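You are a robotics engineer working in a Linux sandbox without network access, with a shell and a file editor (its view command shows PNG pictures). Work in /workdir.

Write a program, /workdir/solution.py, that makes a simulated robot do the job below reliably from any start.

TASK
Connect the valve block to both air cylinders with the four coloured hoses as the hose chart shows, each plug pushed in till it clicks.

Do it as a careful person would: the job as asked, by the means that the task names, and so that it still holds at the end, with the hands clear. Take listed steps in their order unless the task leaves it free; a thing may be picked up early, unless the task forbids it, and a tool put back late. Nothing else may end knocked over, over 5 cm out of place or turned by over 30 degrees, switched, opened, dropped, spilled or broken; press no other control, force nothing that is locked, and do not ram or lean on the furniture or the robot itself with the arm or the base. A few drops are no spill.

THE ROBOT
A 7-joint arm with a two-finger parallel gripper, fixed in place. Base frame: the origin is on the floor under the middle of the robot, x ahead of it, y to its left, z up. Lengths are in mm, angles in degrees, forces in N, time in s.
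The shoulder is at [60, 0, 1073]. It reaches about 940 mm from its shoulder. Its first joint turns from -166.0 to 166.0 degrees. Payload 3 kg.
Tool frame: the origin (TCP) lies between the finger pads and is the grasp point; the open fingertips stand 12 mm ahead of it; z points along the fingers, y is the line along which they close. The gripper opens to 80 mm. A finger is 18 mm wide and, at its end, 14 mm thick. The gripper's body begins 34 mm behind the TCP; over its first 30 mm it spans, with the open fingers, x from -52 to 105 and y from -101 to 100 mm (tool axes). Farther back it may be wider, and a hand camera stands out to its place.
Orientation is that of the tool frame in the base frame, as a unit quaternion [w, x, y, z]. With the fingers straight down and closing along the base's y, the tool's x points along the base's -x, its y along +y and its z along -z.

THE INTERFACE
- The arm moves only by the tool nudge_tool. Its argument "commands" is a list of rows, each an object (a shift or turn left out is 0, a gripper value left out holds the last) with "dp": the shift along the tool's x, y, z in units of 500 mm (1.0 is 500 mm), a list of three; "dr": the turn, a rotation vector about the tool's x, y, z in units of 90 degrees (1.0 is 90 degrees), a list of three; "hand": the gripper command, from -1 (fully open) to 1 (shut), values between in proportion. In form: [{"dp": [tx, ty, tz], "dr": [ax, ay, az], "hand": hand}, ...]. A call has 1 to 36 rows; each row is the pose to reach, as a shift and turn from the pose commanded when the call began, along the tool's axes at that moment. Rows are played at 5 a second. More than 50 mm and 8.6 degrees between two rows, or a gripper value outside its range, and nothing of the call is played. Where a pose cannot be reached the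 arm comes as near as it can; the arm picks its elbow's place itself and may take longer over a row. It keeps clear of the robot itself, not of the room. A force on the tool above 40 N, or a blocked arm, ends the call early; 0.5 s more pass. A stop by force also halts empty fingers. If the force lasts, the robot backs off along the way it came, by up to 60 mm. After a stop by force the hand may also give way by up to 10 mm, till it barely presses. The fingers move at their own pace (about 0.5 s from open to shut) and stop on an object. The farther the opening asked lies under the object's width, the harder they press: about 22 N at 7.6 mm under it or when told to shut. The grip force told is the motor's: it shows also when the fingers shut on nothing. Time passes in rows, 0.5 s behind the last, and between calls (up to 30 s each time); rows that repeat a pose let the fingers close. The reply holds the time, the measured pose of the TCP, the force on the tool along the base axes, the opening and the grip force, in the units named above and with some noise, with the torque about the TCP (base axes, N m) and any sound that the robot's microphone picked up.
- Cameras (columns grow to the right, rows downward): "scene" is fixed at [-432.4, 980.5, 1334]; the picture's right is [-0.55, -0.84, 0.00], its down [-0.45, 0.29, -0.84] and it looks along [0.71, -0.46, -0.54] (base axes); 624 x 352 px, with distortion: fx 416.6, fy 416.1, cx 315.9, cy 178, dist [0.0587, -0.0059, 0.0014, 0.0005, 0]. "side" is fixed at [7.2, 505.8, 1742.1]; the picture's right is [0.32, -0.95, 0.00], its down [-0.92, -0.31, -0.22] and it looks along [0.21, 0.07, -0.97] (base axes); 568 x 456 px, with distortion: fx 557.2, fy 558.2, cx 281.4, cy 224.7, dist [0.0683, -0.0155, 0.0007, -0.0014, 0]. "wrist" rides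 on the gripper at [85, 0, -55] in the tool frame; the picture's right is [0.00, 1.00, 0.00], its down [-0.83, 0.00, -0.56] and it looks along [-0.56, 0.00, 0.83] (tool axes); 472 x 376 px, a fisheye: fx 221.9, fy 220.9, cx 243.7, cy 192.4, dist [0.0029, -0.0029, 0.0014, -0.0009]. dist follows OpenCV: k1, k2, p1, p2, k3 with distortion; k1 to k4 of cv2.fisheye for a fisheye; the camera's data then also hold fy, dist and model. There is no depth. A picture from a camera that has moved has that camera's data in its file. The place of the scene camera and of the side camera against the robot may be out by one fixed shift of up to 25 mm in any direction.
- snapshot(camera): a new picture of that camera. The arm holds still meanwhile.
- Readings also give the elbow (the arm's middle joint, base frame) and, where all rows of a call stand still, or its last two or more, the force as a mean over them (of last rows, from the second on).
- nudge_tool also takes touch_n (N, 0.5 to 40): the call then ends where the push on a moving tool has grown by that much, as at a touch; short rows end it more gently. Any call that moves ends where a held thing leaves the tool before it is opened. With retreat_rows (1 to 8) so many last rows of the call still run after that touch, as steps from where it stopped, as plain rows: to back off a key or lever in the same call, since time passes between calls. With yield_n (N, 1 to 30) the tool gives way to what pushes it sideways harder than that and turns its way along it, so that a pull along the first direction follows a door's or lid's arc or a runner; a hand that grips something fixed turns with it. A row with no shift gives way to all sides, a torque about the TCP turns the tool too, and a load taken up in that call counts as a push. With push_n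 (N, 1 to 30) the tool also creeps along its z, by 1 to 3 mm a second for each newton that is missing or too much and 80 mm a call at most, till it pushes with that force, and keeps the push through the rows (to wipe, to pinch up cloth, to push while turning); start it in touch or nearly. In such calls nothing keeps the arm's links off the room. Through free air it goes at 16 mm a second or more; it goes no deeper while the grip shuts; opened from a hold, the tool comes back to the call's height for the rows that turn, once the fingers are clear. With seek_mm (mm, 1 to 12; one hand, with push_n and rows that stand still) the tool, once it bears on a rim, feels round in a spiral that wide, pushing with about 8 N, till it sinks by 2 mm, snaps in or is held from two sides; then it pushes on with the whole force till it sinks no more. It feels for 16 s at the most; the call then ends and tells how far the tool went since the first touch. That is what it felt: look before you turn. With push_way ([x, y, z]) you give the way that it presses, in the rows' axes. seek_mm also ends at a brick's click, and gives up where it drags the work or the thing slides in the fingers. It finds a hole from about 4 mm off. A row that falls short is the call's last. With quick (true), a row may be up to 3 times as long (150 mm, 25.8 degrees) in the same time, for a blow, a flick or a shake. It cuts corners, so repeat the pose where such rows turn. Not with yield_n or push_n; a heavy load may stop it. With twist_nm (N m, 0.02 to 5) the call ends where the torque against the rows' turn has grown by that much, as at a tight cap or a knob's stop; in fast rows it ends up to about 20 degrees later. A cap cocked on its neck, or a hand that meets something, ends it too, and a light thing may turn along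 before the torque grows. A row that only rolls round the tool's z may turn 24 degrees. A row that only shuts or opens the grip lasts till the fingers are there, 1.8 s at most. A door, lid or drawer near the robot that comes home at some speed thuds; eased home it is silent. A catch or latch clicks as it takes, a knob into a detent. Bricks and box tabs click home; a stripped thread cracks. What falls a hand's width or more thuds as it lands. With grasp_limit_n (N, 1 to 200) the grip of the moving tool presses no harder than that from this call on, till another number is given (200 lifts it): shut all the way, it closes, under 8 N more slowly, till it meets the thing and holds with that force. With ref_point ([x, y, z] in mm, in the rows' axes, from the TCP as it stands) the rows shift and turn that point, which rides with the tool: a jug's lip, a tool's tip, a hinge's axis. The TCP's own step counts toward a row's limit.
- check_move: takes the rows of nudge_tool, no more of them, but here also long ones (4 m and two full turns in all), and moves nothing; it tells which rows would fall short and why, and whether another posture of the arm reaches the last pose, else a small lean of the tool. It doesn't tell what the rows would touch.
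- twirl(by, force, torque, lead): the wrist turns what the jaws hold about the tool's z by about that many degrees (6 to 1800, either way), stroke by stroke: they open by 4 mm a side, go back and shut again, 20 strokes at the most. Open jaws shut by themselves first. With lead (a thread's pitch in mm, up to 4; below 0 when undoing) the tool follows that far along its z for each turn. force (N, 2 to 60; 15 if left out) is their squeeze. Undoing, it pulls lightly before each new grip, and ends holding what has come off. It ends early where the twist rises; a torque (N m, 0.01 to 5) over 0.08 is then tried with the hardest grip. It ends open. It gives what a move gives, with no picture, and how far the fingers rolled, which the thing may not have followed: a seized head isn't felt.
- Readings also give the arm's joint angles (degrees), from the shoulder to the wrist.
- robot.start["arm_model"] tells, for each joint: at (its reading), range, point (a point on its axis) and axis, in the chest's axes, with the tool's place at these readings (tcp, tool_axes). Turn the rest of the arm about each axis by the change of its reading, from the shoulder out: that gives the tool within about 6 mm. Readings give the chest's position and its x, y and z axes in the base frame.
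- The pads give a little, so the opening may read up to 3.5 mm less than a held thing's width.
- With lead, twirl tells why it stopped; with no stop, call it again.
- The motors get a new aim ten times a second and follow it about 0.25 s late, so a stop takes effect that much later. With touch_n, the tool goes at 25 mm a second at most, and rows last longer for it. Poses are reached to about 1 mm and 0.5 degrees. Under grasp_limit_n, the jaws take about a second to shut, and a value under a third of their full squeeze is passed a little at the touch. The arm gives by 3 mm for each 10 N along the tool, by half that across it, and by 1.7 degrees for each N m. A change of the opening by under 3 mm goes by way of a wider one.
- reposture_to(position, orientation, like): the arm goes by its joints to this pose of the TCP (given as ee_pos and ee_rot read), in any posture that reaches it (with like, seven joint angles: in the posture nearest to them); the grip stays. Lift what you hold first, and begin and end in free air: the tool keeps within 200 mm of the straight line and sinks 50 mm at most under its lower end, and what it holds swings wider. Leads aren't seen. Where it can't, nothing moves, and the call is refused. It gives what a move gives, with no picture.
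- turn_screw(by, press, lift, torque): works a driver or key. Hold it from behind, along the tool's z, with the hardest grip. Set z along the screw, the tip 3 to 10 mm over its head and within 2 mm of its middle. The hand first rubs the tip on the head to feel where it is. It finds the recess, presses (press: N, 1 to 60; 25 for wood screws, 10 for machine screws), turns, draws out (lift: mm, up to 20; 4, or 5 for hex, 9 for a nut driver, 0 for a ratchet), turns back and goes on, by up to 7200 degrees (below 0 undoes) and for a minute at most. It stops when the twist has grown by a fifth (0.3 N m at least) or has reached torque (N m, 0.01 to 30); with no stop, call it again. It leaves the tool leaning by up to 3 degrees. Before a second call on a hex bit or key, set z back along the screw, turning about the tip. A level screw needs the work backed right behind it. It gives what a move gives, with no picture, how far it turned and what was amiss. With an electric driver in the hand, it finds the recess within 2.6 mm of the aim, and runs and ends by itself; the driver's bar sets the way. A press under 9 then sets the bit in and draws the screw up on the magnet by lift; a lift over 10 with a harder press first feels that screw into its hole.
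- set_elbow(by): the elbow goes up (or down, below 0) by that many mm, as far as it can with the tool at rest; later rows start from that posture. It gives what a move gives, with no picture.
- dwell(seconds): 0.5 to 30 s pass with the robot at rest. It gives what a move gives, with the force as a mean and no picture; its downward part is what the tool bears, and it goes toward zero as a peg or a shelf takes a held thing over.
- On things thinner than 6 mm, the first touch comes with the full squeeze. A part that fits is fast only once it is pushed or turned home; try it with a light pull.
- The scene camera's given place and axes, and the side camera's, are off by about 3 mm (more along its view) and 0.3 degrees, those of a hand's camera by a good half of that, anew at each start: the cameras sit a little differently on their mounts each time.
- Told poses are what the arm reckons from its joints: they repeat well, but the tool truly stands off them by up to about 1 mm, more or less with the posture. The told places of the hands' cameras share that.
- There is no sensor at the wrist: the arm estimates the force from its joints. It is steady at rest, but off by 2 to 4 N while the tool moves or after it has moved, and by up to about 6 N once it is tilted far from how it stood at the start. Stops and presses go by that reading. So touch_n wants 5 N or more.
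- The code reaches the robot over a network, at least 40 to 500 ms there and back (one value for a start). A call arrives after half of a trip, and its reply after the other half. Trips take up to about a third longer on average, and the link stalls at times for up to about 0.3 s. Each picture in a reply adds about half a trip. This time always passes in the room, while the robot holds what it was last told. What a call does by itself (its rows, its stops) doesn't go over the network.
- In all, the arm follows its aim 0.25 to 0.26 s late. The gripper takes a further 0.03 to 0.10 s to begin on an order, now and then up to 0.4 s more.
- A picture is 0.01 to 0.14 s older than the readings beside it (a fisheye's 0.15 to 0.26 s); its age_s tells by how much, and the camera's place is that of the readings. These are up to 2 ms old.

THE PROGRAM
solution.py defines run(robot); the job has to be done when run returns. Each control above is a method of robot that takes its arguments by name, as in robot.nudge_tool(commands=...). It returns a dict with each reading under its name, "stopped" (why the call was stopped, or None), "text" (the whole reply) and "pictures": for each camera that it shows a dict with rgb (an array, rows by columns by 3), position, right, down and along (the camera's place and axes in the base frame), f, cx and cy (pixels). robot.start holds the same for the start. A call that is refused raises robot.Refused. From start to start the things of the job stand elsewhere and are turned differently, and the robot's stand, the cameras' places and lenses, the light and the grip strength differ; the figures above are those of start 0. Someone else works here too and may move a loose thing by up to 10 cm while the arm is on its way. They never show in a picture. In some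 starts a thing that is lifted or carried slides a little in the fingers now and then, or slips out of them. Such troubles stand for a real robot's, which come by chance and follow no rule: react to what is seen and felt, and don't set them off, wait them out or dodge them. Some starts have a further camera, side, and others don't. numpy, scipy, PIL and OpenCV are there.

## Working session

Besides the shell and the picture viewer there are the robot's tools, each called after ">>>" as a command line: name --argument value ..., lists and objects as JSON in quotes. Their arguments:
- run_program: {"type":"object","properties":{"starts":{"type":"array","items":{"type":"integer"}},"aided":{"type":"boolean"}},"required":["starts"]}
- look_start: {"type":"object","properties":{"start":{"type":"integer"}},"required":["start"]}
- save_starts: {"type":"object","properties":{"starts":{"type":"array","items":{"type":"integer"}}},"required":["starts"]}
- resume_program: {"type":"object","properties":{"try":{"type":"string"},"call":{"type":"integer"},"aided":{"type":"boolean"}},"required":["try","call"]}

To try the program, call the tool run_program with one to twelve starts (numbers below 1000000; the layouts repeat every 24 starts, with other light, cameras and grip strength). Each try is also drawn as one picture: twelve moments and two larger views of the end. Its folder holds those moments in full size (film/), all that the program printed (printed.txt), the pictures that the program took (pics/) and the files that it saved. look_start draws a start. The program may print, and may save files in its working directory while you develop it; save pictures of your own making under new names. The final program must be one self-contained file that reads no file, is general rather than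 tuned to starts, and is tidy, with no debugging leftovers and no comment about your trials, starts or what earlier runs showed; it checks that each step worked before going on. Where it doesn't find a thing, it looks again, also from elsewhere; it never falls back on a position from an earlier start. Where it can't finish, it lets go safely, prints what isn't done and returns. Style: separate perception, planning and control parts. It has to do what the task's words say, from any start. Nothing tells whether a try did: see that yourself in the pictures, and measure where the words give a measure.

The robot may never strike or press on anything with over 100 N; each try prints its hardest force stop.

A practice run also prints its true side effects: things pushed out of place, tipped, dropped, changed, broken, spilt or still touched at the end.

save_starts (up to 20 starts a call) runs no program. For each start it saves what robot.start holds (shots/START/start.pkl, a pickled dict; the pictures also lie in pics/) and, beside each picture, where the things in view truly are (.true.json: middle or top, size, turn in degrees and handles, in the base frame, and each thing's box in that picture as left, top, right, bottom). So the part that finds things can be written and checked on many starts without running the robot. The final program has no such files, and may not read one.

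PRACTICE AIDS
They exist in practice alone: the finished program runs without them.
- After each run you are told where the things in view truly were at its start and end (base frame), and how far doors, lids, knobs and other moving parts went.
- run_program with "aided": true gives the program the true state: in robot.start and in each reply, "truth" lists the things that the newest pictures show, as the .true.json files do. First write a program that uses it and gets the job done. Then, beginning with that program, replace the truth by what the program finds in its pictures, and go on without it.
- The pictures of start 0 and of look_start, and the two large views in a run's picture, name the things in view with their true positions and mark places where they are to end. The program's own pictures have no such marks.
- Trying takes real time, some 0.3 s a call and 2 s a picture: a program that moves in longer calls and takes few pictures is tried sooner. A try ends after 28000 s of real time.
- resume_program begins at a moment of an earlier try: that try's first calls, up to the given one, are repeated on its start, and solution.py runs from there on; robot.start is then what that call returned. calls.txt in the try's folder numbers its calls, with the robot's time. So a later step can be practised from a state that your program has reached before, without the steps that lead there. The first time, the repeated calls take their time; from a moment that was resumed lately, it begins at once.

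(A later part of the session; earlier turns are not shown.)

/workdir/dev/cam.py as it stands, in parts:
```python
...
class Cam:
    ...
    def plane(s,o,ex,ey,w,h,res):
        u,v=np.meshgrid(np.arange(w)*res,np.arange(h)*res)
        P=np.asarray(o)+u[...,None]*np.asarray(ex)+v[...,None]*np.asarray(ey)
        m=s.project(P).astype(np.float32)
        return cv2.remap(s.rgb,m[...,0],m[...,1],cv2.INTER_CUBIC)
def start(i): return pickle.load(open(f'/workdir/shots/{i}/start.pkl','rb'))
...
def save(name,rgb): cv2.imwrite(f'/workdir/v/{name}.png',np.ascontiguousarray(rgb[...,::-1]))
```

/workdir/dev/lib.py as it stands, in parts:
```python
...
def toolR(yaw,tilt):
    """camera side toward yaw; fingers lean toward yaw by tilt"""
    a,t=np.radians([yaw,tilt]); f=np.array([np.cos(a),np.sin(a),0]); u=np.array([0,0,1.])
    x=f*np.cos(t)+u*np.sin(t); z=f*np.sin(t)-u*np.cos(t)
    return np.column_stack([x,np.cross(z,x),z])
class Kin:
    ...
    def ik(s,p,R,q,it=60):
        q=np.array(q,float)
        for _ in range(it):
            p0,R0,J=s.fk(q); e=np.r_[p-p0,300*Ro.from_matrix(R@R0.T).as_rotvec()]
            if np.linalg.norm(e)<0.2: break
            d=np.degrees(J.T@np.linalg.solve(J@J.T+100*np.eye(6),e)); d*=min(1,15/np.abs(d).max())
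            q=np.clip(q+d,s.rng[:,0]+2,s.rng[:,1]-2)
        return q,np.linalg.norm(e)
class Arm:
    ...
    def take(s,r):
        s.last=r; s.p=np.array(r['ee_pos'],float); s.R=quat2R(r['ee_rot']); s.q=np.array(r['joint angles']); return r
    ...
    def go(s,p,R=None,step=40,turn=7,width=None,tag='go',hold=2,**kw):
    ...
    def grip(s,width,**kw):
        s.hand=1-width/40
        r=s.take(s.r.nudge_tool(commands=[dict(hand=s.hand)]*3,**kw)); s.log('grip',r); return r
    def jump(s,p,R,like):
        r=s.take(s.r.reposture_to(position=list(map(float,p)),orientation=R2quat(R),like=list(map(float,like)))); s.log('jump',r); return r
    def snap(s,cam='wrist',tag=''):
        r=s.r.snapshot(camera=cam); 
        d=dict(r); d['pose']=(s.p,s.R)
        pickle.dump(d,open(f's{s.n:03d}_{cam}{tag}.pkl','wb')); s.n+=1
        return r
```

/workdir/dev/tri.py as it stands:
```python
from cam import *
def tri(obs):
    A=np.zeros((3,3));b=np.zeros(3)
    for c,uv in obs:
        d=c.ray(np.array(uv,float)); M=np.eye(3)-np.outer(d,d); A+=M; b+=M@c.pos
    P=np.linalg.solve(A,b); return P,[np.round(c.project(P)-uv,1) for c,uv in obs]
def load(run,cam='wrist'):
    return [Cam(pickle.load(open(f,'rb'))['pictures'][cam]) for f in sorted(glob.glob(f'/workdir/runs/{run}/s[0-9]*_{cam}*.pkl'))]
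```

View /workdir/v/a.png

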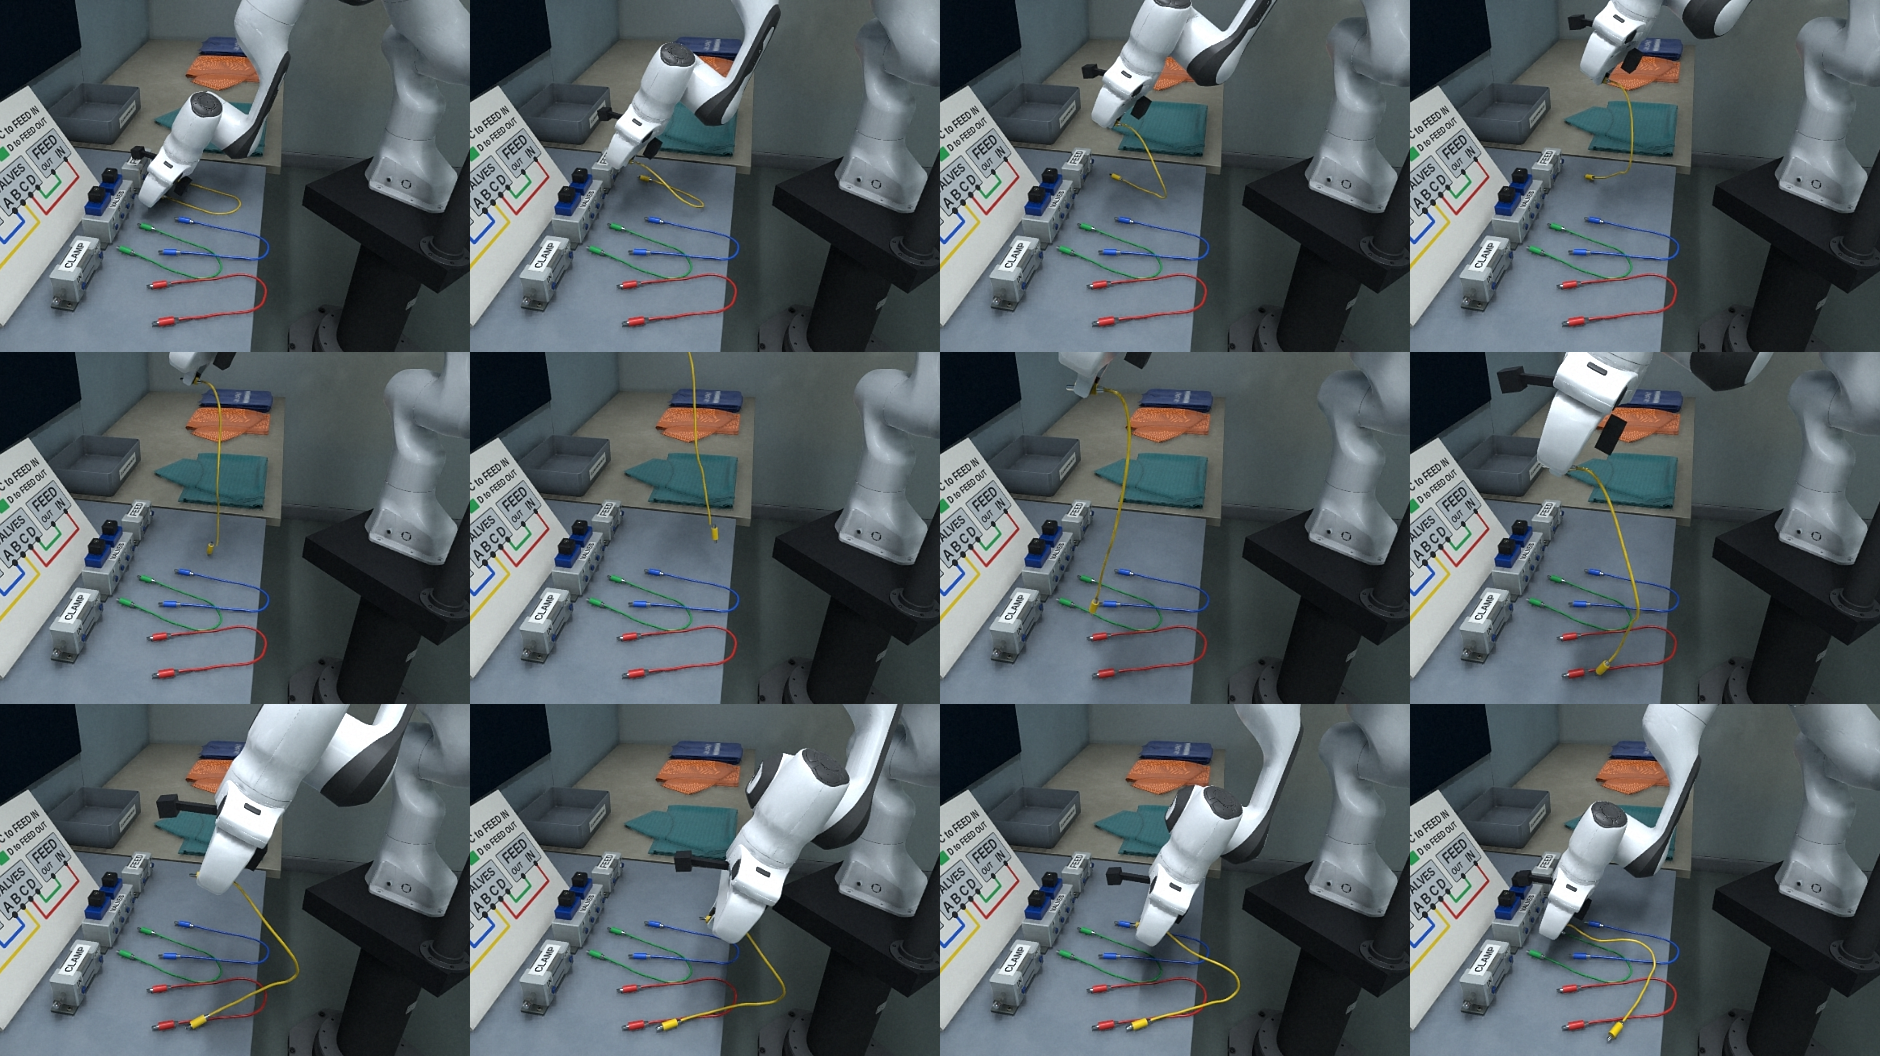

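```bash
cd /workdir; cat > solution.py <<'E'
import sys; sys.path.insert(0,'/workdir/dev')
from lib import *
u=np.array([0,0,1.])
def vec(a): return np.array([np.cos(np.radians(a)),np.sin(np.radians(a)),0])
c=np.array([272,690,740.]); f=vec(45); l=vec(135); B=np.array([f,l,u])
def run(robot):
    a=Arm(robot); t0=time.time(); T=25
    R=toolR(45,T); p=c-150*f+200*u
    q,e=a.kin.ik(p,R,[70,10,0,100,0,60,-160])
    a.jump(p,R,q)
    P=np.array([325,559,746.5]); d=vec(30); R=toolR(30,T)
    g=P-4.5*d+8.7*u; print(g)
    a.go(g+40*u,R,width=26); a.go(g); a.grip(0)
    a.go(g+100*u,step=20)
E
```

```text
(no output)
```

>>> run_program --starts '[0]'

```text
start 0: the program ran to its end; ended at 13 s after 5 calls; force stops 0; side effects: ah yellow hose a is still touched; picture: runs/009_start0/film.png
truly, at the start (base frame, mm): red air hose middle [-13.0, 614.0, 743.0]; red plug middle [-8.0, 738.0, 746.0], turned -22.0 degrees; red plug middle [70.0, 706.0, 746.0], turned -22.0 degrees; green air hose middle [110.0, 623.0, 743.0]; green plug middle [190.0, 716.0, 746.0], turned -60.0 degrees; green plug middle [232.0, 644.0, 746.0], turned -59.0 degrees; blue air hose middle [89.0, 520.0, 744.0]; blue plug middle [135.0, 643.0, 746.0], turned -37.0 degrees; blue plug middle [207.0, 561.0, 746.0], turned -50.0 degrees; yellow air hose middle [246.0, 464.0, 743.0]; yellow plug middle [325.0, 559.0, 746.0], turned -60.0 degrees; yellow plug middle [367.0, 487.0, 746.0], turned -60.0 degrees
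truly, at the end (base frame, mm): red air hose middle [-13.0, 614.0, 743.0]; red plug middle [-8.0, 738.0, 746.0], turned -22.0 degrees; red plug middle [70.0, 706.0, 746.0], turned -22.0 degrees; green air hose middle [110.0, 623.0, 743.0]; green plug middle [190.0, 716.0, 746.0], turned -60.0 degrees; green plug middle [232.0, 644.0, 746.0], turned -59.0 degrees; blue air hose middle [89.0, 520.0, 744.0]; blue plug middle [135.0, 643.0, 746.0], turned -37.0 degrees; blue plug middle [207.0, 561.0, 746.0], turned -50.0 degrees; yellow air hose middle [246.0, 474.0, 777.0]; yellow plug middle [324.0, 559.0, 847.0], turned -60.0 degrees; yellow plug middle [369.0, 484.0, 747.0], turned -60.0 degrees; hose chart middle [351.0, 880.0, 873.0], turned -47.0 degrees
jump | time: 5.6 | ee_pos: [166.0, 584.5, 939.6] | force: [-0.9, 0.3, 1.4] | wrist_torque: [-0.13, -0.15, -0.25] | grip_width: 80.0 | grip_force: 0.1 | joint angles: [77.7, 12.5, 1.9, 128.9, -40.2, 22.6, -110.1]
[321.10288568 556.75       755.2       ]
go | time: 7.8 | ee_pos: [320.9, 557.0, 794.9] | force: [-0.2, 0.7, 2.9] | mean force: [-0.09, 1.27, 1.78] | wrist_torque: [-0.26, 0.0, -0.09] | grip_width: 25.7 | grip_force: 0.1 | joint angles: [75.4, 34.9, -13.5, 120.0, -50.0, 8.4, -95.9]
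go | time: 9.0 | ee_pos: [321.3, 556.5, 755.2] | force: [-0.6, 1.2, 0.7] | mean force: [-0.88, 0.99, 1.2] | wrist_torque: [-0.08, -0.21, -0.27] | grip_width: 25.7 | grip_force: 0.0 | joint angles: [77.9, 41.3, -16.6, 117.0, -52.6, 4.6, -91.1]
grip | time: 10.4 | ee_pos: [321.2, 556.5, 755.1] | force: [-0.9, 0.9, 0.9] | mean force: [-1.1, 0.84, 0.97] | wrist_torque: [-0.11, -0.18, -0.3] | grip_width: 11.7 | grip_force: 22.4 | joint angles: [77.9, 41.3, -16.6, 117.0, -52.6, 4.6, -91.1]
go | time: 12.6 | ee_pos: [320.7, 556.4, 855.4] | force: [-0.5, 1.6, 1.8] | mean force: [-0.9, 1.05, 1.45] | wrist_torque: [-0.27, -0.08, -0.33] | grip_width: 11.7 | grip_force: 22.0 | joint angles: [71.6, 25.9, -8.5, 123.4, -44.8, 14.2, -103.4]
```

```bash
cd /workdir; cat > solution.py <<'E'
def run(robot):
    print(robot.start['stopped'], robot.start['text'])
E
```

```text
(no output)
```

>>> resume_program --try "runs/008_start0" --call 3

```text
start 0: the program ran to its end; ended at 9 s after 0 calls; force stops 1, the hardest at 40 N; side effects: none; picture: runs/010_start0/film.png
truly, at the start (base frame, mm): red air hose middle [-13.0, 614.0, 743.0]; red plug middle [-8.0, 738.0, 746.0], turned -22.0 degrees; red plug middle [70.0, 706.0, 746.0], turned -22.0 degrees; green air hose middle [110.0, 623.0, 743.0]; green plug middle [190.0, 716.0, 746.0], turned -60.0 degrees; green plug middle [232.0, 644.0, 746.0], turned -59.0 degrees; blue air hose middle [89.0, 520.0, 744.0]; blue plug middle [135.0, 643.0, 746.0], turned -37.0 degrees; blue plug middle [207.0, 561.0, 746.0], turned -50.0 degrees; yellow air hose middle [246.0, 464.0, 743.0]; yellow plug middle [325.0, 559.0, 746.0], turned -60.0 degrees; yellow plug middle [367.0, 487.0, 746.0], turned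 -60.0 degrees
truly, at the end (base frame, mm): red air hose middle [-13.0, 614.0, 743.0]; red plug middle [-8.0, 738.0, 746.0], turned -22.0 degrees; red plug middle [70.0, 706.0, 746.0], turned -22.0 degrees; green air hose middle [110.0, 623.0, 743.0]; green plug middle [190.0, 716.0, 746.0], turned -60.0 degrees; green plug middle [232.0, 644.0, 746.0], turned -59.0 degrees; blue air hose middle [89.0, 520.0, 744.0]; blue plug middle [135.0, 643.0, 746.0], turned -37.0 degrees; blue plug middle [207.0, 561.0, 746.0], turned -50.0 degrees; yellow air hose middle [246.0, 464.0, 743.0]; yellow plug middle [325.0, 559.0, 746.0], turned -60.0 degrees; yellow plug middle [367.0, 487.0, 746.0], turned -60.0 degrees; hose chart middle [351.0, 880.0, 873.0], turned -47.0 degrees; teal work shirt middle [572.0, 181.0, 749.0], its own corners (two of the hem, then the upper outer ends) [[507.0, 388.0, 742.0], [498.0, 376.0, 752.0], [682.0, 345.0, 745.0], [703.0, 348.0, 749.0]], the middle of its top edge [361.0, 186.0, 761.0], 31% lying open
stopped in row 4: the force on the tool passed its limit at 40 N (the readings are from after the stop); the commanded pose is now the measured one time: 9.1
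ee_pos: [322.0, 556.2, 755.5]
ee_rot: [-0.056, 0.943, 0.251, 0.211]
force: [-2.9, 1.0, 2.3]
mean force: [-1.35, -0.13, 4.3]
wrist_torque: [-0.12, -0.27, -0.36]
grip_width: 25.7
grip_force: 0.1
joint angles: [79.1, 41.5, -17.9, 117.1, -52.7, 4.3, -90.2]
elbow: [136.1, 258.1, 1257.8]
joints allow a turn about the tool's z of: [300.0, -130.0]
chest position: [0.2, -0.2, 1072.9]
chest axes: [[1.0, 0.0, 0.0], [0.0, 1.0, 0.0001], [0.0, -0.0001, 1.0]]
stops so far: 1, the hardest at 40 N
stopped in row 4: the force on the tool passed its limit at 40 N (the readings are from after the stop); the commanded pose is now the measured one
```

```bash
cd /workdir; cat > solution.py <<'E'
import sys; sys.path.insert(0,'/workdir/dev')
from lib import *
u=np.array([0,0,1.])
def vec(a): return np.array([np.cos(np.radians(a)),np.sin(np.radians(a)),0])
def plugs(r,col): return [(t['centre'],t['tilt'],t['foot_top_z']) for t in r['truth'] if t['name']==col+' plug'][-1]
def run(robot):
    a=Arm(robot); a.hand=1; t0=time.time(); T=25; a.log=lambda *x:None
    c=np.array([272,690,740.]); f=vec(45); l=vec(135); B=np.array([f,l,u])
    port=c-12*f+42*l+36*u
    R=toolR(45,T); off=-27.5*f+8.7*u
    def st(r): return f"{(B@(a.p-port-off)).round(1)} F{(B@r['force']).round(1)} {r.get('heard')} {str(r['stopped'])[:40]}"
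    for dl,dz in [(0,1.2),(0,2),(0,2.8),(0,-1.2),(0,-2),(0,-2.8),(1.2,0),(2,0),(2.8,0),(-1.2,0),(-2,0),(-2.8,0)]:
        g=port+off+dl*l+dz*u
        a.go(g-4*f,R,step=5); r=a.go(g-4*f,R); s0=st(r)
        r=a.go(g+5*f,R,step=1.5,touch_n=8,hold=1); print(dl,dz,s0,'->',st(r))
        if r.get('heard'): break
        a.go(a.p-9*f,step=4,hold=0)
    g=port+off
    a.go(g-4*f,R,step=5); r=a.go(g-4*f,R)
    cmd=0
    for k in range(12):
        r=a.take(robot.nudge_tool(commands=[dict(dp=(a.R.T@f*(8 if k==0 else 1.5)/500).tolist())]*3)); print('in',st(r))
        if r.get('heard'): break
    print(plugs(a.snap(),'blue'))
    for k in range(9):
        r=a.take(robot.nudge_tool(commands=[dict(dp=(a.R.T@f*-2/500).tolist())]*3)); print('out',st(r))
    print(plugs(a.snap(),'blue'))
    print(time.time()-t0)
E
```

```text
(no output)
```

>>> resume_program --try "runs/004_start0" --call 24 --aided true

```text
start 0: the program ran to its end; ended at 116 s after 69 calls; force stops 0; side effects: ah blue hose b is still touched; picture: runs/011_start0/film.png
truly, at the start (base frame, mm): red air hose middle [-13.0, 614.0, 743.0]; red plug middle [-8.0, 738.0, 746.0], turned -22.0 degrees; red plug middle [70.0, 706.0, 746.0], turned -22.0 degrees; green air hose middle [110.0, 623.0, 743.0]; green plug middle [190.0, 716.0, 746.0], turned -60.0 degrees; green plug middle [232.0, 644.0, 746.0], turned -59.0 degrees; blue air hose middle [89.0, 520.0, 744.0]; blue plug middle [135.0, 643.0, 746.0], turned -37.0 degrees; blue plug middle [207.0, 561.0, 746.0], turned -50.0 degrees; yellow air hose middle [246.0, 464.0, 743.0]; yellow plug middle [325.0, 559.0, 746.0], turned -60.0 degrees; yellow plug middle [367.0, 487.0, 746.0], turned -60.0 degrees
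truly, at the end (base frame, mm): red air hose middle [-13.0, 614.0, 743.0]; red plug middle [-8.0, 738.0, 746.0], turned -22.0 degrees; red plug middle [70.0, 706.0, 746.0], turned -22.0 degrees; green air hose middle [110.0, 623.0, 743.0]; green plug middle [190.0, 716.0, 747.0], turned -60.0 degrees; green plug middle [232.0, 644.0, 746.0], turned -59.0 degrees; blue air hose middle [131.0, 577.0, 751.0]; blue plug middle [126.0, 665.0, 747.0], turned -35.0 degrees; blue plug middle [214.0, 692.0, 777.0], turned -45.0 degrees; yellow air hose middle [246.0, 464.0, 743.0]; yellow plug middle [325.0, 559.0, 746.0], turned -60.0 degrees; yellow plug middle [367.0, 487.0, 746.0], turned -60.0 degrees; hose chart middle [351.0, 880.0, 873.0], turned -47.0 degrees; new collet middle [-7.0, 955.0, 759.0], turned -45.0 degrees; worn collet middle [-142.0, 820.0, 759.0], turned -45.0 degrees
0 1.2 [-4.6  0.   1. ] F[1.  0.8 2.2] None None -> [ 3.9 -0.1  0.1] F[-4.5 -0.8  0.7] None None
0 2 [-3.8 -0.1  2.5] F[ 0.6 -0.1  1. ] None None -> [ 3.9 -0.4  1.4] F[-2.   0.1  0.5] None None
0 2.8 [-4.1 -0.1  3. ] F[1.1 0.8 2.9] None None -> [ 3.4 -0.2  2.2] F[-6.  -0.6  2.1] None None
0 -1.2 [-4.9 -0.3 -1.1] F[-0.7  2.3  1.8] None None -> [-0.  -0.1 -1. ] F[-0.7  0.1  2.4] None stopped in row 7: the force on the tool 
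0 -2 [-3.8 -0.6 -1.3] F[-0.4  1.1  1.2] None None -> [-0.1  0.1 -2.9] F[-1.8  0.4  0.4] None stopped in row 7: the force on the tool 
0 -2.8 [-3.9 -0.4 -2.9] F[0.8 0.1 2. ] None None -> [-0.3 -0.1 -2.6] F[-3.1  0.7  1.3] None stopped in row 6: the force on the tool 
1.2 0 [-4.1  0.4  0.4] F[-1.3  0.8  0.7] None None -> [0.4 0.6 0.4] F[-1.5  1.9  1.9] None stopped in row 7: the force on the tool 
2 0 [-3.9  2.   0.3] F[0.8 1.6 1.8] None None -> [-0.1  1.4 -0.3] F[-1.4 -0.   2.6] None stopped in row 6: the force on the tool 
2.8 0 [-3.9  2.8  0. ] F[-0.   1.1  2.1] None None -> [-0.2  2.8 -0.4] F[-2.2  0.5  2.3] None stopped in row 6: the force on the tool 
-1.2 0 [-3.4 -1.1  0.5] F[1.  0.1 1. ] None None -> [ 1.3 -0.7  1.2] F[-1.7 -0.   3.7] None stopped in row 6: the force on the tool 
-2 0 [-4.1 -2.1  0. ] F[0.3 1.8 2.1] None None -> [ 3.2 -0.8  0.5] F[-3.9  3.3  2.4] None None
-2.8 0 [-4.5 -3.  -0.6] F[0.2 0.9 1.8] None None -> [ 4.1 -0.8  0.7] F[-3.   3.   2.3] None None
in [ 2.6 -0.4 -0.9] F[-1.6  0.8  2.1] None None
in [ 3.4 -0.4 -0.7] F[-3.7  0.1  2.4] None None
in [ 5.3 -0.4 -0.8] F[-4.1 -0.3  2.5] None None
in [ 6.2 -0.8 -0.8] F[-7.6 -2.   3.9] None None
in [ 6.7 -0.7 -0.8] F[-9.1 -1.6  4.4] None None
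in [ 7.6 -0.4 -0.6] F[-11.6  -3.4   3.9] None None
in [ 9.7 -0.5 -0.7] F[-7.4 -3.3  3.8] None None
in [11.1 -0.4 -0.8] F[-8.9 -2.7  4.4] snap None
([225.0, 702.0, 776.0], 91, [769.0, 783.0])
out [11.  -0.5 -0.8] F[-6.4 -1.7  3.2] None None
out [11.  -0.5 -0.8] F[-0.7 -1.6  1.8] None None
out [11.  -0.5 -0.9] F[5.  0.8 0.6] None None
out [10.1 -0.6 -0.6] F[ 8.7  0.9 -3. ] None None
out [ 5.7 -0.6 -0.6] F[ 4.9  0.4 -1.1] None None
out [ 1.8 -0.4 -0.7] F[ 1.6 -2.2 -0.7] pop None
out [0.3 0.7 0.2] F[2.1 2.1 0.7] None None
out [-1.7 -0.2  0. ] F[ 1.5  0.8 -0.3] None None
out [-3.8  0.5  0.1] F[1.3 0.6 1.1] None None
([214.0, 692.0, 777.0], 91, [769.0, 784.0])
155.20392107963562
```

```bash
cd /workdir/dev; python3 - <<'E'
from tri import *
C=load('006_start0'); D=load('004_start0'); E=load('003_start0')
f=np.array([.7071,.7071,0]); l=np.array([-.7071,.7071,0]); u=np.array([0,0,1.])
c=np.array([272,690,740.])-12*f-16.3*l
b=[]
for cam,h in ((D[0],68),(E[0],68),(E[0],88),(D[0],88),(E[0],112),(E[0],3)):
    im=cam.plane(c+90*f+280*l+h*u,-l,-f,1680,300,1/3)
    for x in range(0,1680,60): cv2.line(im,(x,0),(x,12),(255,255,0)); cv2.putText(im,str(280-x//3),(x-8,24),0,.4,(255,255,0))
    for y in range(0,300,30): cv2.line(im,(835,y),(845,y),(255,0,0)); cv2.putText(im,str(90-y//3),(848,y+4),0,.4,(255,0,0))
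    print((cam.pos-c)@np.array([f,l,u]).T)
    b.append(im)
save('a',np.vstack([b[1],b[2],b[4],b[5]]))
E
```

```text
[-84.30725016  16.01684737 285.1       ]
[-92.22677016  16.15826737 389.9       ]
[-92.22677016  16.15826737 389.9       ]
[-84.30725016  16.01684737 285.1       ]
[-92.22677016  16.15826737 389.9       ]
[-92.22677016  16.15826737 389.9       ]
```

View /workdir/v/a.png

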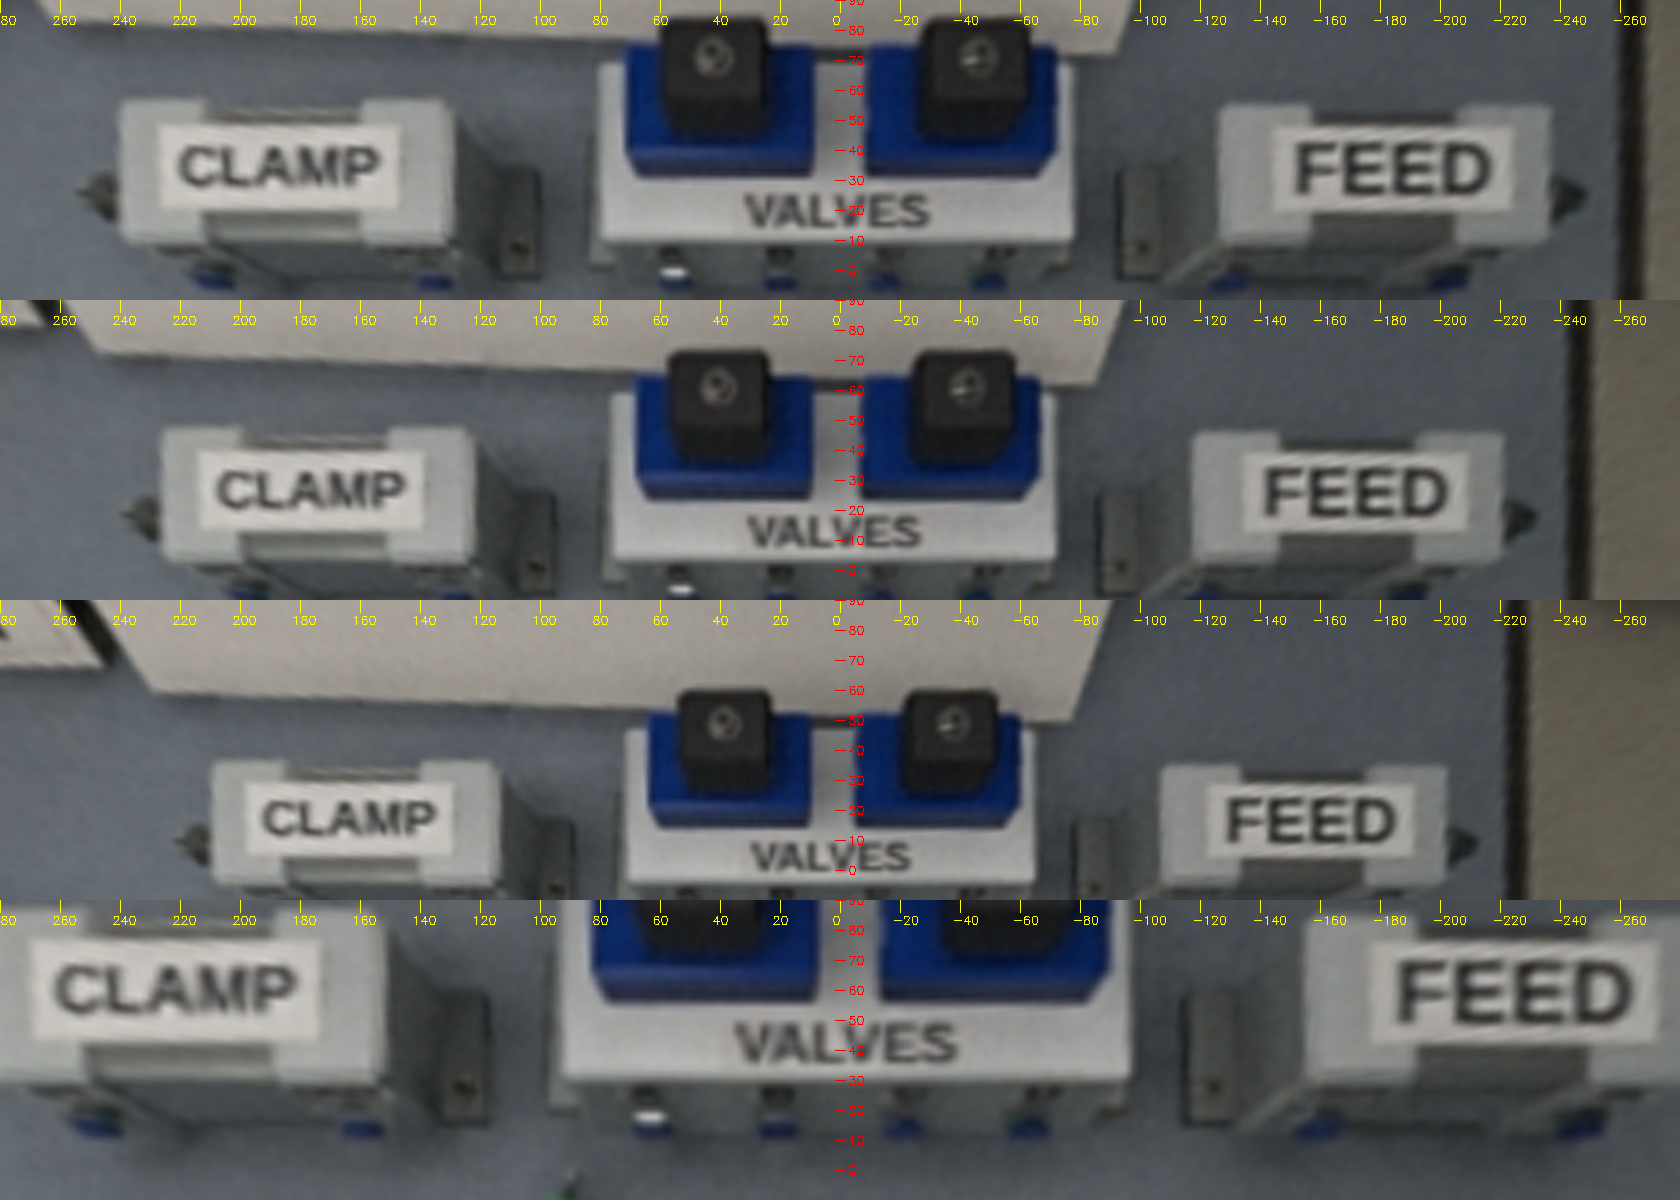

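>>> save_starts --starts '[24,25,26,27,28,29,30,31,32,33,34,35,36,37,38,39,40,41,42,43]'

```text
shots/24: start.pkl, pics/000_scene.true.json, pics/000_wrist.true.json, pics/000_side.true.json
shots/25: start.pkl, pics/000_scene.true.json, pics/000_wrist.true.json, pics/000_side.true.json
shots/26: start.pkl, pics/000_scene.true.json, pics/000_wrist.true.json, pics/000_side.true.json
shots/27: start.pkl, pics/000_scene.true.json, pics/000_wrist.true.json, pics/000_side.true.json
shots/28: start.pkl, pics/000_scene.true.json, pics/000_wrist.true.json, pics/000_side.true.json
shots/29: start.pkl, pics/000_scene.true.json, pics/000_wrist.true.json, pics/000_side.true.json
shots/30: start.pkl, pics/000_scene.true.json, pics/000_wrist.true.json, pics/000_side.true.json
shots/31: start.pkl, pics/000_scene.true.json, pics/000_wrist.true.json, pics/000_side.true.json
shots/32: start.pkl, pics/000_scene.true.json, pics/000_wrist.true.json, pics/000_side.true.json
shots/33: start.pkl, pics/000_scene.true.json, pics/000_wrist.true.json, pics/000_side.true.json
shots/34: start.pkl, pics/000_scene.true.json, pics/000_wrist.true.json, pics/000_side.true.json
shots/35: start.pkl, pics/000_scene.true.json, pics/000_wrist.true.json, pics/000_side.true.json
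shots/36: start.pkl, pics/000_scene.true.json, pics/000_wrist.true.json, pics/000_side.true.json
shots/37: start.pkl, pics/000_scene.true.json, pics/000_wrist.true.json, pics/000_side.true.json
shots/38: start.pkl, pics/000_scene.true.json, pics/000_wrist.true.json, pics/000_side.true.json
shots/39: start.pkl, pics/000_scene.true.json, pics/000_wrist.true.json, pics/000_side.true.json
shots/40: start.pkl, pics/000_scene.true.json, pics/000_wrist.true.json, pics/000_side.true.json
shots/41: start.pkl, pics/000_scene.true.json, pics/000_wrist.true.json, pics/000_side.true.json
shots/42: start.pkl, pics/000_scene.true.json, pics/000_wrist.true.json, pics/000_side.true.json
shots/43: start.pkl, pics/000_scene.true.json, pics/000_wrist.true.json, pics/000_side.true.json
```

```bash
mkdir -p /workdir/src; cd /workdir/src; cat > a_head.py <<'E'
"""Connect the valve block to both air cylinders as the hose chart shows.

Lengths are in mm, angles in degrees. Most of the work is done in the rig frame: its origin is on
the bench under the middle of the row of ports, x points into the ports, y to the left and z up.

Parts: geometry, perception (pictures to poses), planning (poses to moves) and control.
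"""
from dataclasses import dataclass, field

import cv2
import numpy as np
from scipy import ndimage, optimize
from scipy.spatial.transform import Rotation

# ======================================================================================
# Geometry: sizes of the parts, frames and cameras
# ======================================================================================

COLOURS = ("red", "green", "blue", "yellow")
PORT_NAMES = ("CLAMP IN", "CLAMP OUT", "A", "B", "C", "D", "FEED OUT", "FEED IN")
PORT_Y = np.array([224.5, 145.5, 57.0, 19.0, -19.0, -57.0, -145.5, -224.5])
VALVE_PORTS = (2, 3, 4, 5)
PORT_Z = 36.0
COLLAR_RADIUS, COLLAR_LENGTH, BORE_RADIUS = 6.5, 4.5, 3.9

# A plug, along its axis from the middle of its coloured sleeve.
SLEEVE_RADIUS, SLEEVE_HALF, PLUG_TIP, PLUG_TAIL = 6.5, 14.0, 24.0, -22.0
HOSE_LENGTH = 400.0

# The rig as boxes (low corner, high corner).
VALVE_BODY = ((9, -78, 0), (69, 78, 68))
SOLENOIDS = (((30, 8, 68), (66, 68, 88)), ((30, -68, 68), (66, -8, 88)))
COILS = (((34, 22, 88), (62, 54, 112)), ((34, -54, 88), (62, -22, 112)))
CYLINDERS = (((9, 130, 0), (55, 240, 64)), ((9, -240, 0), (55, -130, 64)))
RIG_BOXES = np.array((VALVE_BODY,) + SOLENOIDS + COILS + CYLINDERS, float)

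UP = np.array([0.0, 0.0, 1.0])


def heading(angle):
    """The level unit vector at this angle."""
    a = np.radians(angle)
    return np.array([np.cos(a), np.sin(a), 0.0])


def turn_z(angle):
    return Rotation.from_euler("z", angle, degrees=True).as_matrix()


def wrap(angle):
    return (angle + 180.0) % 360.0 - 180.0


def bearing(v):
    return float(np.degrees(np.arctan2(v[1], v[0])))


def lattice(*axes):
    """All combinations of the values on these axes, one to a row."""
    return np.stack(np.meshgrid(*axes, indexing="ij"), -1).reshape(-1, len(axes)).astype(float)


@dataclass
class Frame:
    """An upright frame, given in the robot's base frame."""
    origin: np.ndarray = field(default_factory=lambda: np.zeros(3))
    yaw: float = 0.0

    @property
    def axes(self):
        return turn_z(self.yaw)

    def to_base(self, points):
        return np.asarray(points) @ self.axes.T + self.origin

    def from_base(self, points):
        return (np.asarray(points) - self.origin) @ self.axes


class View:
    """A picture with its camera, placed in the given frame."""

    def __init__(self, picture, frame=None):
        frame = frame or Frame()
        self.picture = picture
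        self.rgb = np.asarray(picture["rgb"], np.float32)
        u, _, vt = np.linalg.svd(np.array([picture[k] for k in ("right", "down", "along")], float))
        self.axes = u @ vt @ frame.axes
        self.position = frame.from_base(np.asarray(picture["position"], float))
        self.focal = np.array([picture["f"], picture.get("fy", picture["f"])], float)
        self.centre = np.array([picture["cx"], picture["cy"]], float)
        self.fisheye = picture.get("model") == "fisheye"
        self.dist = np.asarray(picture.get("dist", np.zeros(5)), float)

    def _distort(self, xy):
        x, y = xy[..., 0], xy[..., 1]
        r2, k = np.minimum(x * x + y * y, 3.0), self.dist
        if self.fisheye:
            return xy * (1 + r2 * (k[0] + r2 * (k[1] + r2 * (k[2] + r2 * k[3]))))[..., None]
        gain = 1 + r2 * (k[0] + r2 * (k[1] + r2 * k[4]))
        return np.stack([x * gain + 2 * k[2] * x * y + k[3] * (r2 + 2 * x * x),
                         y * gain + k[2] * (r2 + 2 * y * y) + 2 * k[3] * x * y], -1)

    def project(self, points):
        q = (np.asarray(points, float) - self.position) @ self.axes.T
        if self.fisheye:
            r = np.hypot(q[..., 0], q[..., 1]) + 1e-9
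            xy = q[..., :2] * (np.arctan2(r, q[..., 2]) / r)[..., None]
        else:
            xy = q[..., :2] / np.maximum(q[..., 2:], 1e-3)
        return self._distort(xy) * self.focal + self.centre

    def rays(self, pixels):
        seen = (np.asarray(pixels, float) - self.centre) / self.focal
        xy = seen.copy()
        for _ in range(8):
            xy += seen - self._distort(xy)
        r = np.linalg.norm(xy, axis=-1, keepdims=True) + 1e-9
        angle = r if self.fisheye else np.arctan(r)
        return np.concatenate([xy / r * np.sin(angle), np.cos(angle)], -1) @ self.axes

    def at_height(self, pixels, z):
        d = self.rays(pixels)
        return self.position + d * ((z - self.position[2]) / d[..., 2])[..., None]

    def inside(self, pixels):
        h, w = self.rgb.shape[:2]
        ok = (pixels > 2).all(-1) & (pixels < (w - 3, h - 3)).all(-1)
        if self.fisheye:
            ok &= np.linalg.norm(pixels - self.centre, axis=-1) < 0.48 * w
        return ok


def sample(image, pixels):
    """The image's values at these pixel positions, interpolated."""
    flat = np.asarray(pixels, np.float32).reshape(-1, 2)
    padded = np.resize(flat, (-(-len(flat) // 1024), 1024, 2))
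    values = cv2.remap(image, padded, None, cv2.INTER_LINEAR, borderMode=cv2.BORDER_REPLICATE)
    values = values.reshape((-1,) + image.shape[2:])[:len(flat)]
    return values.reshape(np.shape(pixels)[:-1] + image.shape[2:])


def hidden_by_rig(eye, points):
    """Which of these points the rig hides from the eye (rig frame)."""
    d = eye - points
    d = np.where(np.abs(d) < 1e-6, 1e-6, d)[..., None, :]
    a = (RIG_BOXES[:, 0] + 0.5 - points[..., None, :]) / d
    b = (RIG_BOXES[:, 1] - 0.5 - points[..., None, :]) / d
    near, far = np.minimum(a, b).max(-1), np.maximum(a, b).min(-1)
    return ((near < far) & (far > 0) & (near < 1)).any(-1)


E
cat > b_rig.py <<'E'
# ======================================================================================
# Perception: the rig and the chart
# ======================================================================================

def box_skin(box, inset=4.0):
    """Points spread over the top and the sides of a box."""
    low, high = np.array(box, float)
    spans = [np.linspace(a + inset, b - inset, n) for a, b, n in zip(low, high, (3, 5, 2))]
    return np.vstack([lattice(spans[0], spans[1], high[2:]),
                      lattice((low[0], high[0]), spans[1], spans[2]),
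                      lattice(spans[0], (low[1], high[1]), spans[2])])


class RigFinder:
    """Finds the rig in any picture by its blue solenoids, black coils and pale tops."""

    PARTS = (np.vstack([box_skin(b) for b in SOLENOIDS]),
             np.vstack([box_skin(b) for b in COILS]),
             lattice((13, 26), (-72, -60, -46, 46, 60, 72), (68,)),
             lattice((14, 24, 40, 50), (135, 146, 224, 235), (64,)),
             lattice((14, 24, 40, 50), (-135, -146, -224, -235), (64,)),
             np.vstack([lattice((-12, -30), np.linspace(-240, 240, 13), (0,)),
                        lattice((15, 30, 45), (-104, 104), (0,))]))
    POINTS = np.vstack(PARTS)
    PART_OF = np.repeat(np.arange(len(PARTS)), [len(p) for p in PARTS])
    GOOD_SCORE = 1.9

    def __init__(self, view):
        self.view = view
        rgb = cv2.GaussianBlur(view.rgb, (0, 0), 0.8)
        blue = np.clip(((rgb[..., 2] - rgb[..., :2].max(-1)) / (rgb[..., 2] + 25) - 0.2) / 0.2, 0, 1)
        self.features = np.dstack([blue, np.log(rgb.mean(-1) + 10)]).astype(np.float32)

    def scores(self, origins, yaw):
        """How well the rig fits at each of these origins, which lie close to one line of sight."""
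        axes = turn_z(yaw)
        eye = (self.view.position - origins[len(origins) // 2]) @ axes
        keep = ~hidden_by_rig(eye, self.POINTS)
        pixels = self.view.project(self.POINTS[keep] @ axes.T + origins[:, None])
        values, part = sample(self.features, pixels), self.PART_OF[keep]
        if len(set(part)) < len(self.PARTS):
            return np.zeros(len(origins))
        blue, light = values[..., 0] * self.view.inside(pixels), values[..., 1]
        bench = np.median(light[:, part == 5], axis=1, keepdims=True)
        pale = np.clip((light - bench) / 0.4, -0.5, 1) * self.view.inside(pixels)
        dark = np.clip((bench - light) / 0.5, -0.5, 1)
        return (blue[:, part == 0].mean(1) - blue[:, part != 0].mean(1)
                + 0.7 * (dark - blue)[:, part == 1].mean(1)
                + 0.3 * sum(pale[:, part == k].mean(1) for k in (2, 3, 4))
                - 0.4 * np.maximum(pale, 0)[:, part == 5].mean(1))

    def guesses(self):
        """Rough poses that put a solenoid on one of the blue patches of the picture."""
        count, _, stats, centres = cv2.connectedComponentsWithStats(
            (self.features[..., 0] > 0.6).astype(np.uint8))
        found = []
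        for k in sorted(range(1, count), key=lambda i: -stats[i, cv2.CC_STAT_AREA])[:12]:
            if self.view.rays(centres[k])[2] > -0.1:
                continue
            heights = np.arange(550.0, min(1000.0, self.view.position[2] - 100), 12.0)
            spots = np.array([self.view.at_height(centres[k], z + 80) for z in heights]) - 80 * UP
            for yaw in bearing(spots[len(spots) // 2]) + np.arange(-90, 91, 4):
                anchors = lattice((42,), (-45, -30, 0, 30, 45), (0,)) @ turn_z(yaw).T
                origins = (spots[:, None] - anchors).reshape(-1, 3)
                scores = self.scores(origins, yaw)
                found.append((scores.max(), origins[scores.argmax()], yaw))
        return sorted(found, key=lambda g: -g[0])[:4]

    def polish(self, origin, yaw):
        sight = origin - self.view.position
        sight /= np.linalg.norm(sight)
        for size in (8, 8, 4, 4, 2, 2, 1):
            steps = lattice((-1, 0, 1), (-1, 0, 1), (-3, -1, 0, 1, 3)) * size
            origins = origin + steps[:, :2] @ np.eye(3)[:2] + steps[:, 2:] * sight
            tried = [(self.scores(origins, y), y) for y in yaw + np.array([0, -0.3, 0.3]) * size]
            scores, yaw = max(tried, key=lambda t: t[0].max())
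            origin = origins[scores.argmax()]
        return scores.max(), Frame(origin, yaw)

    def best(self):
        """The score and the frame of the best fit."""
        fits = [self.polish(origin, yaw) for _, origin, yaw in self.guesses()]
        return max(fits, key=lambda f: f[0], default=(0.0, None))


E
cat > /workdir/dev/build.sh <<'E'
#!/bin/bash
cat /workdir/src/[a-z]_*.py > /workdir/dev/sol.py
E
chmod +x /workdir/dev/build.sh; cd /workdir/dev; ./build.sh; cat > t_rig.py <<'E'
from sol import *; from cam import start
import time
for i in range(44):
    s=start(i); out=[]
    t=time.time()
    for c in ('scene','side','wrist'):
        if c not in s['pictures']: continue
        sc,fr=RigFinder(View(s['pictures'][c])).best()
        out.append(f"{sc:.2f} {fr.origin.round().astype(int)} {fr.yaw:.0f}" if fr else 'none')
    print(i,' | '.join(out),round(time.time()-t,1))
E
python3 t_rig.py
```

```text
0 1.90 [602 563 501] 44 | 1.95 [275 691 705] 45 | 1.70 [507 750 571] 48 7.3
1 1.83 [172 971 587] 44 | 1.83 [300 593 695] 45 | 1.71 [275 603 728] 45 5.1
2 1.97 [552 571 645] 43 | 1.83 [290 681 713] 45 | 1.46 [273 676 725] 46 5.8
3 1.69 [654 254 687] -0 | 0.68 [528 222 940] 106 | 1.68 [623 281 726] 0 7.5
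4 1.94 [750 531 559] 44 | 1.94 [441 677 718] 45 | 1.20 [647 735 625] 46 7.1
5 1.98 [738 306 543] 44 | 1.91 [341 607 728] 45 | 1.56 [346 605 729] 44 5.1
6 1.86 [232 881 646] 46 | 1.78 [313 636 704] 45 | 1.44 [309 644 732] 45 6.7
7 1.93 [667 603 582] 43 | 1.85 [454 633 718] 45 | 1.44 [454 650 726] 45 6.8
8 1.67 [351 646 702] 44 | 1.72 [357 601 711] 44 | 1.93 [365 605 718] 45 9.0
9 1.94 [765 571 592] 43 | 1.67 [431 677 725] 45 | 1.38 [446 750 680] 60 8.2
10 1.87 [434 648 728] 45 | 1.75 [435 669 696] 45 | 1.49 [527 700 666] 45 6.9
11 1.83 [818 593 538] -1 | 1.93 [647 259 707] 0 | 1.81 [626 286 725] 0 7.8
12 1.77 [503 610 537] 43 | 1.79 [304 641 715] 45 | 1.37 [530 716 598] 43 6.3
13 1.60 [869 591 631] 3 | 1.81 [683 320 715] 0 | 1.40 [822 346 620] -4 6.0
14 1.57 [307 687 691] 46 | 1.72 [353 621 713] 44 | 1.41 [414 839 569] 53 8.9
15 2.01 [698 472 651] 44 | 1.84 [439 610 708] 45 | 1.45 [551 646 636] 47 6.3
16 1.75 [599 669 593] 45 | 1.90 [388 629 709] 45 | 1.56 [435 733 634] 45 7.9
17 1.79 [363 652 660] 44 | 1.90 [279 666 716] 45 | 1.45 [334 788 649] 49 6.6
18 1.85 [328 576 727] 44 | 1.82 [317 584 714] 45 | 1.45 [306 584 716] 45 6.8
19 1.71 [ 237 1007  619] 45 | 1.75 [303 643 712] 45 | 1.68 [406 660 671] 44 5.3
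20 1.90 [390 538 723] 45 | 1.93 [384 556 718] 45 | 1.61 [384 573 726] 45 5.9
21 1.84 [  98 1024  633] 45 | 1.93 [264 674 718] 45 | 1.79 [298 681 712] 46 6.6
22 1.82 [827 672 555] 1 | 1.83 [682 358 696] -0 | 1.39 [933 285 547] 2 7.5
23 1.80 [392 575 730] 45 | 1.83 [404 570 718] 45 | 1.76 [640 636 557] 56 7.0
24 1.84 [266 681 728] 45 | 1.74 [279 671 712] 44 | 1.09 [-261  230 1021] 138 9.1
25 2.04 [527 546 645] 45 | 1.76 [279 626 722] 45 | 0.97 [299 637 656] 112 6.8
26 1.97 [654 400 568] 45 | 1.93 [280 673 716] 45 | 1.17 [270 670 725] 47 9.2
27 1.87 [637 214 683] -1 | 1.22 [-287  419  665] 132 | 1.64 [642 272 713] 0 9.1
28 2.05 [676 619 664] 45 | 1.09 [-30  64 919] 106 | 1.53 [417 688 716] 45 7.6
29 1.99 [734 342 507] 45 | 1.96 [371 597 711] 45 | 1.36 [467 633 655] 44 6.0
30 1.90 [676 469 590] 45 | 1.78 [307 653 715] 45 | 1.39 [372 653 701] 44 5.1
31 1.67 [319 935 504] 46 | 2.07 [674 576 678] 44 | 1.66 [474 641 718] 46 7.3
32 1.92 [237 975 573] 44 | 1.87 [350 611 713] 45 | 1.57 [346 608 724] 44 6.3
33 1.91 [749 556 589] 44 | 0.60 [530 714 579] 39 | 1.54 [425 692 718] 45 4.6
34 1.91 [694 633 584] 44 | 1.73 [427 696 710] 45 | 1.71 [419 671 731] 45 6.6
35 1.88 [767 636 601] -0 | 1.96 [616 280 722] 0 | 1.31 [800 235 620] -2 6.3
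36 1.98 [590 503 652] 43 | 1.91 [319 630 710] 45 | 1.30 [582 682 585] 45 6.4
37 1.77 [722 309 688] -0 | 0.71 [960 472 876] 96 | 1.55 [670 332 734] -1 5.9
38 1.82 [ 211 1013  543] 46 | 1.89 [358 617 720] 45 | 1.38 [458 622 666] 44 6.6
39 1.87 [407 869 666] 45 | 1.92 [431 594 705] 44 | 1.62 [513 623 677] 45 7.0
40 1.81 [643 661 547] 43 | 1.90 [389 626 730] 45 | 1.65 [387 648 722] 45 7.1
41 1.82 [ 176 1015  627] 45 | 1.96 [296 663 716] 45 | 1.17 [-286  237  965] 134 6.0
42 1.81 [358 532 700] 44 | 1.87 [327 567 716] 45 | 1.68 [331 567 721] 46 5.2
43 1.80 [365 645 696] 44 | 0.86 [-122    2  797] 109 | 1.46 [307 642 731] 45 7.3
```

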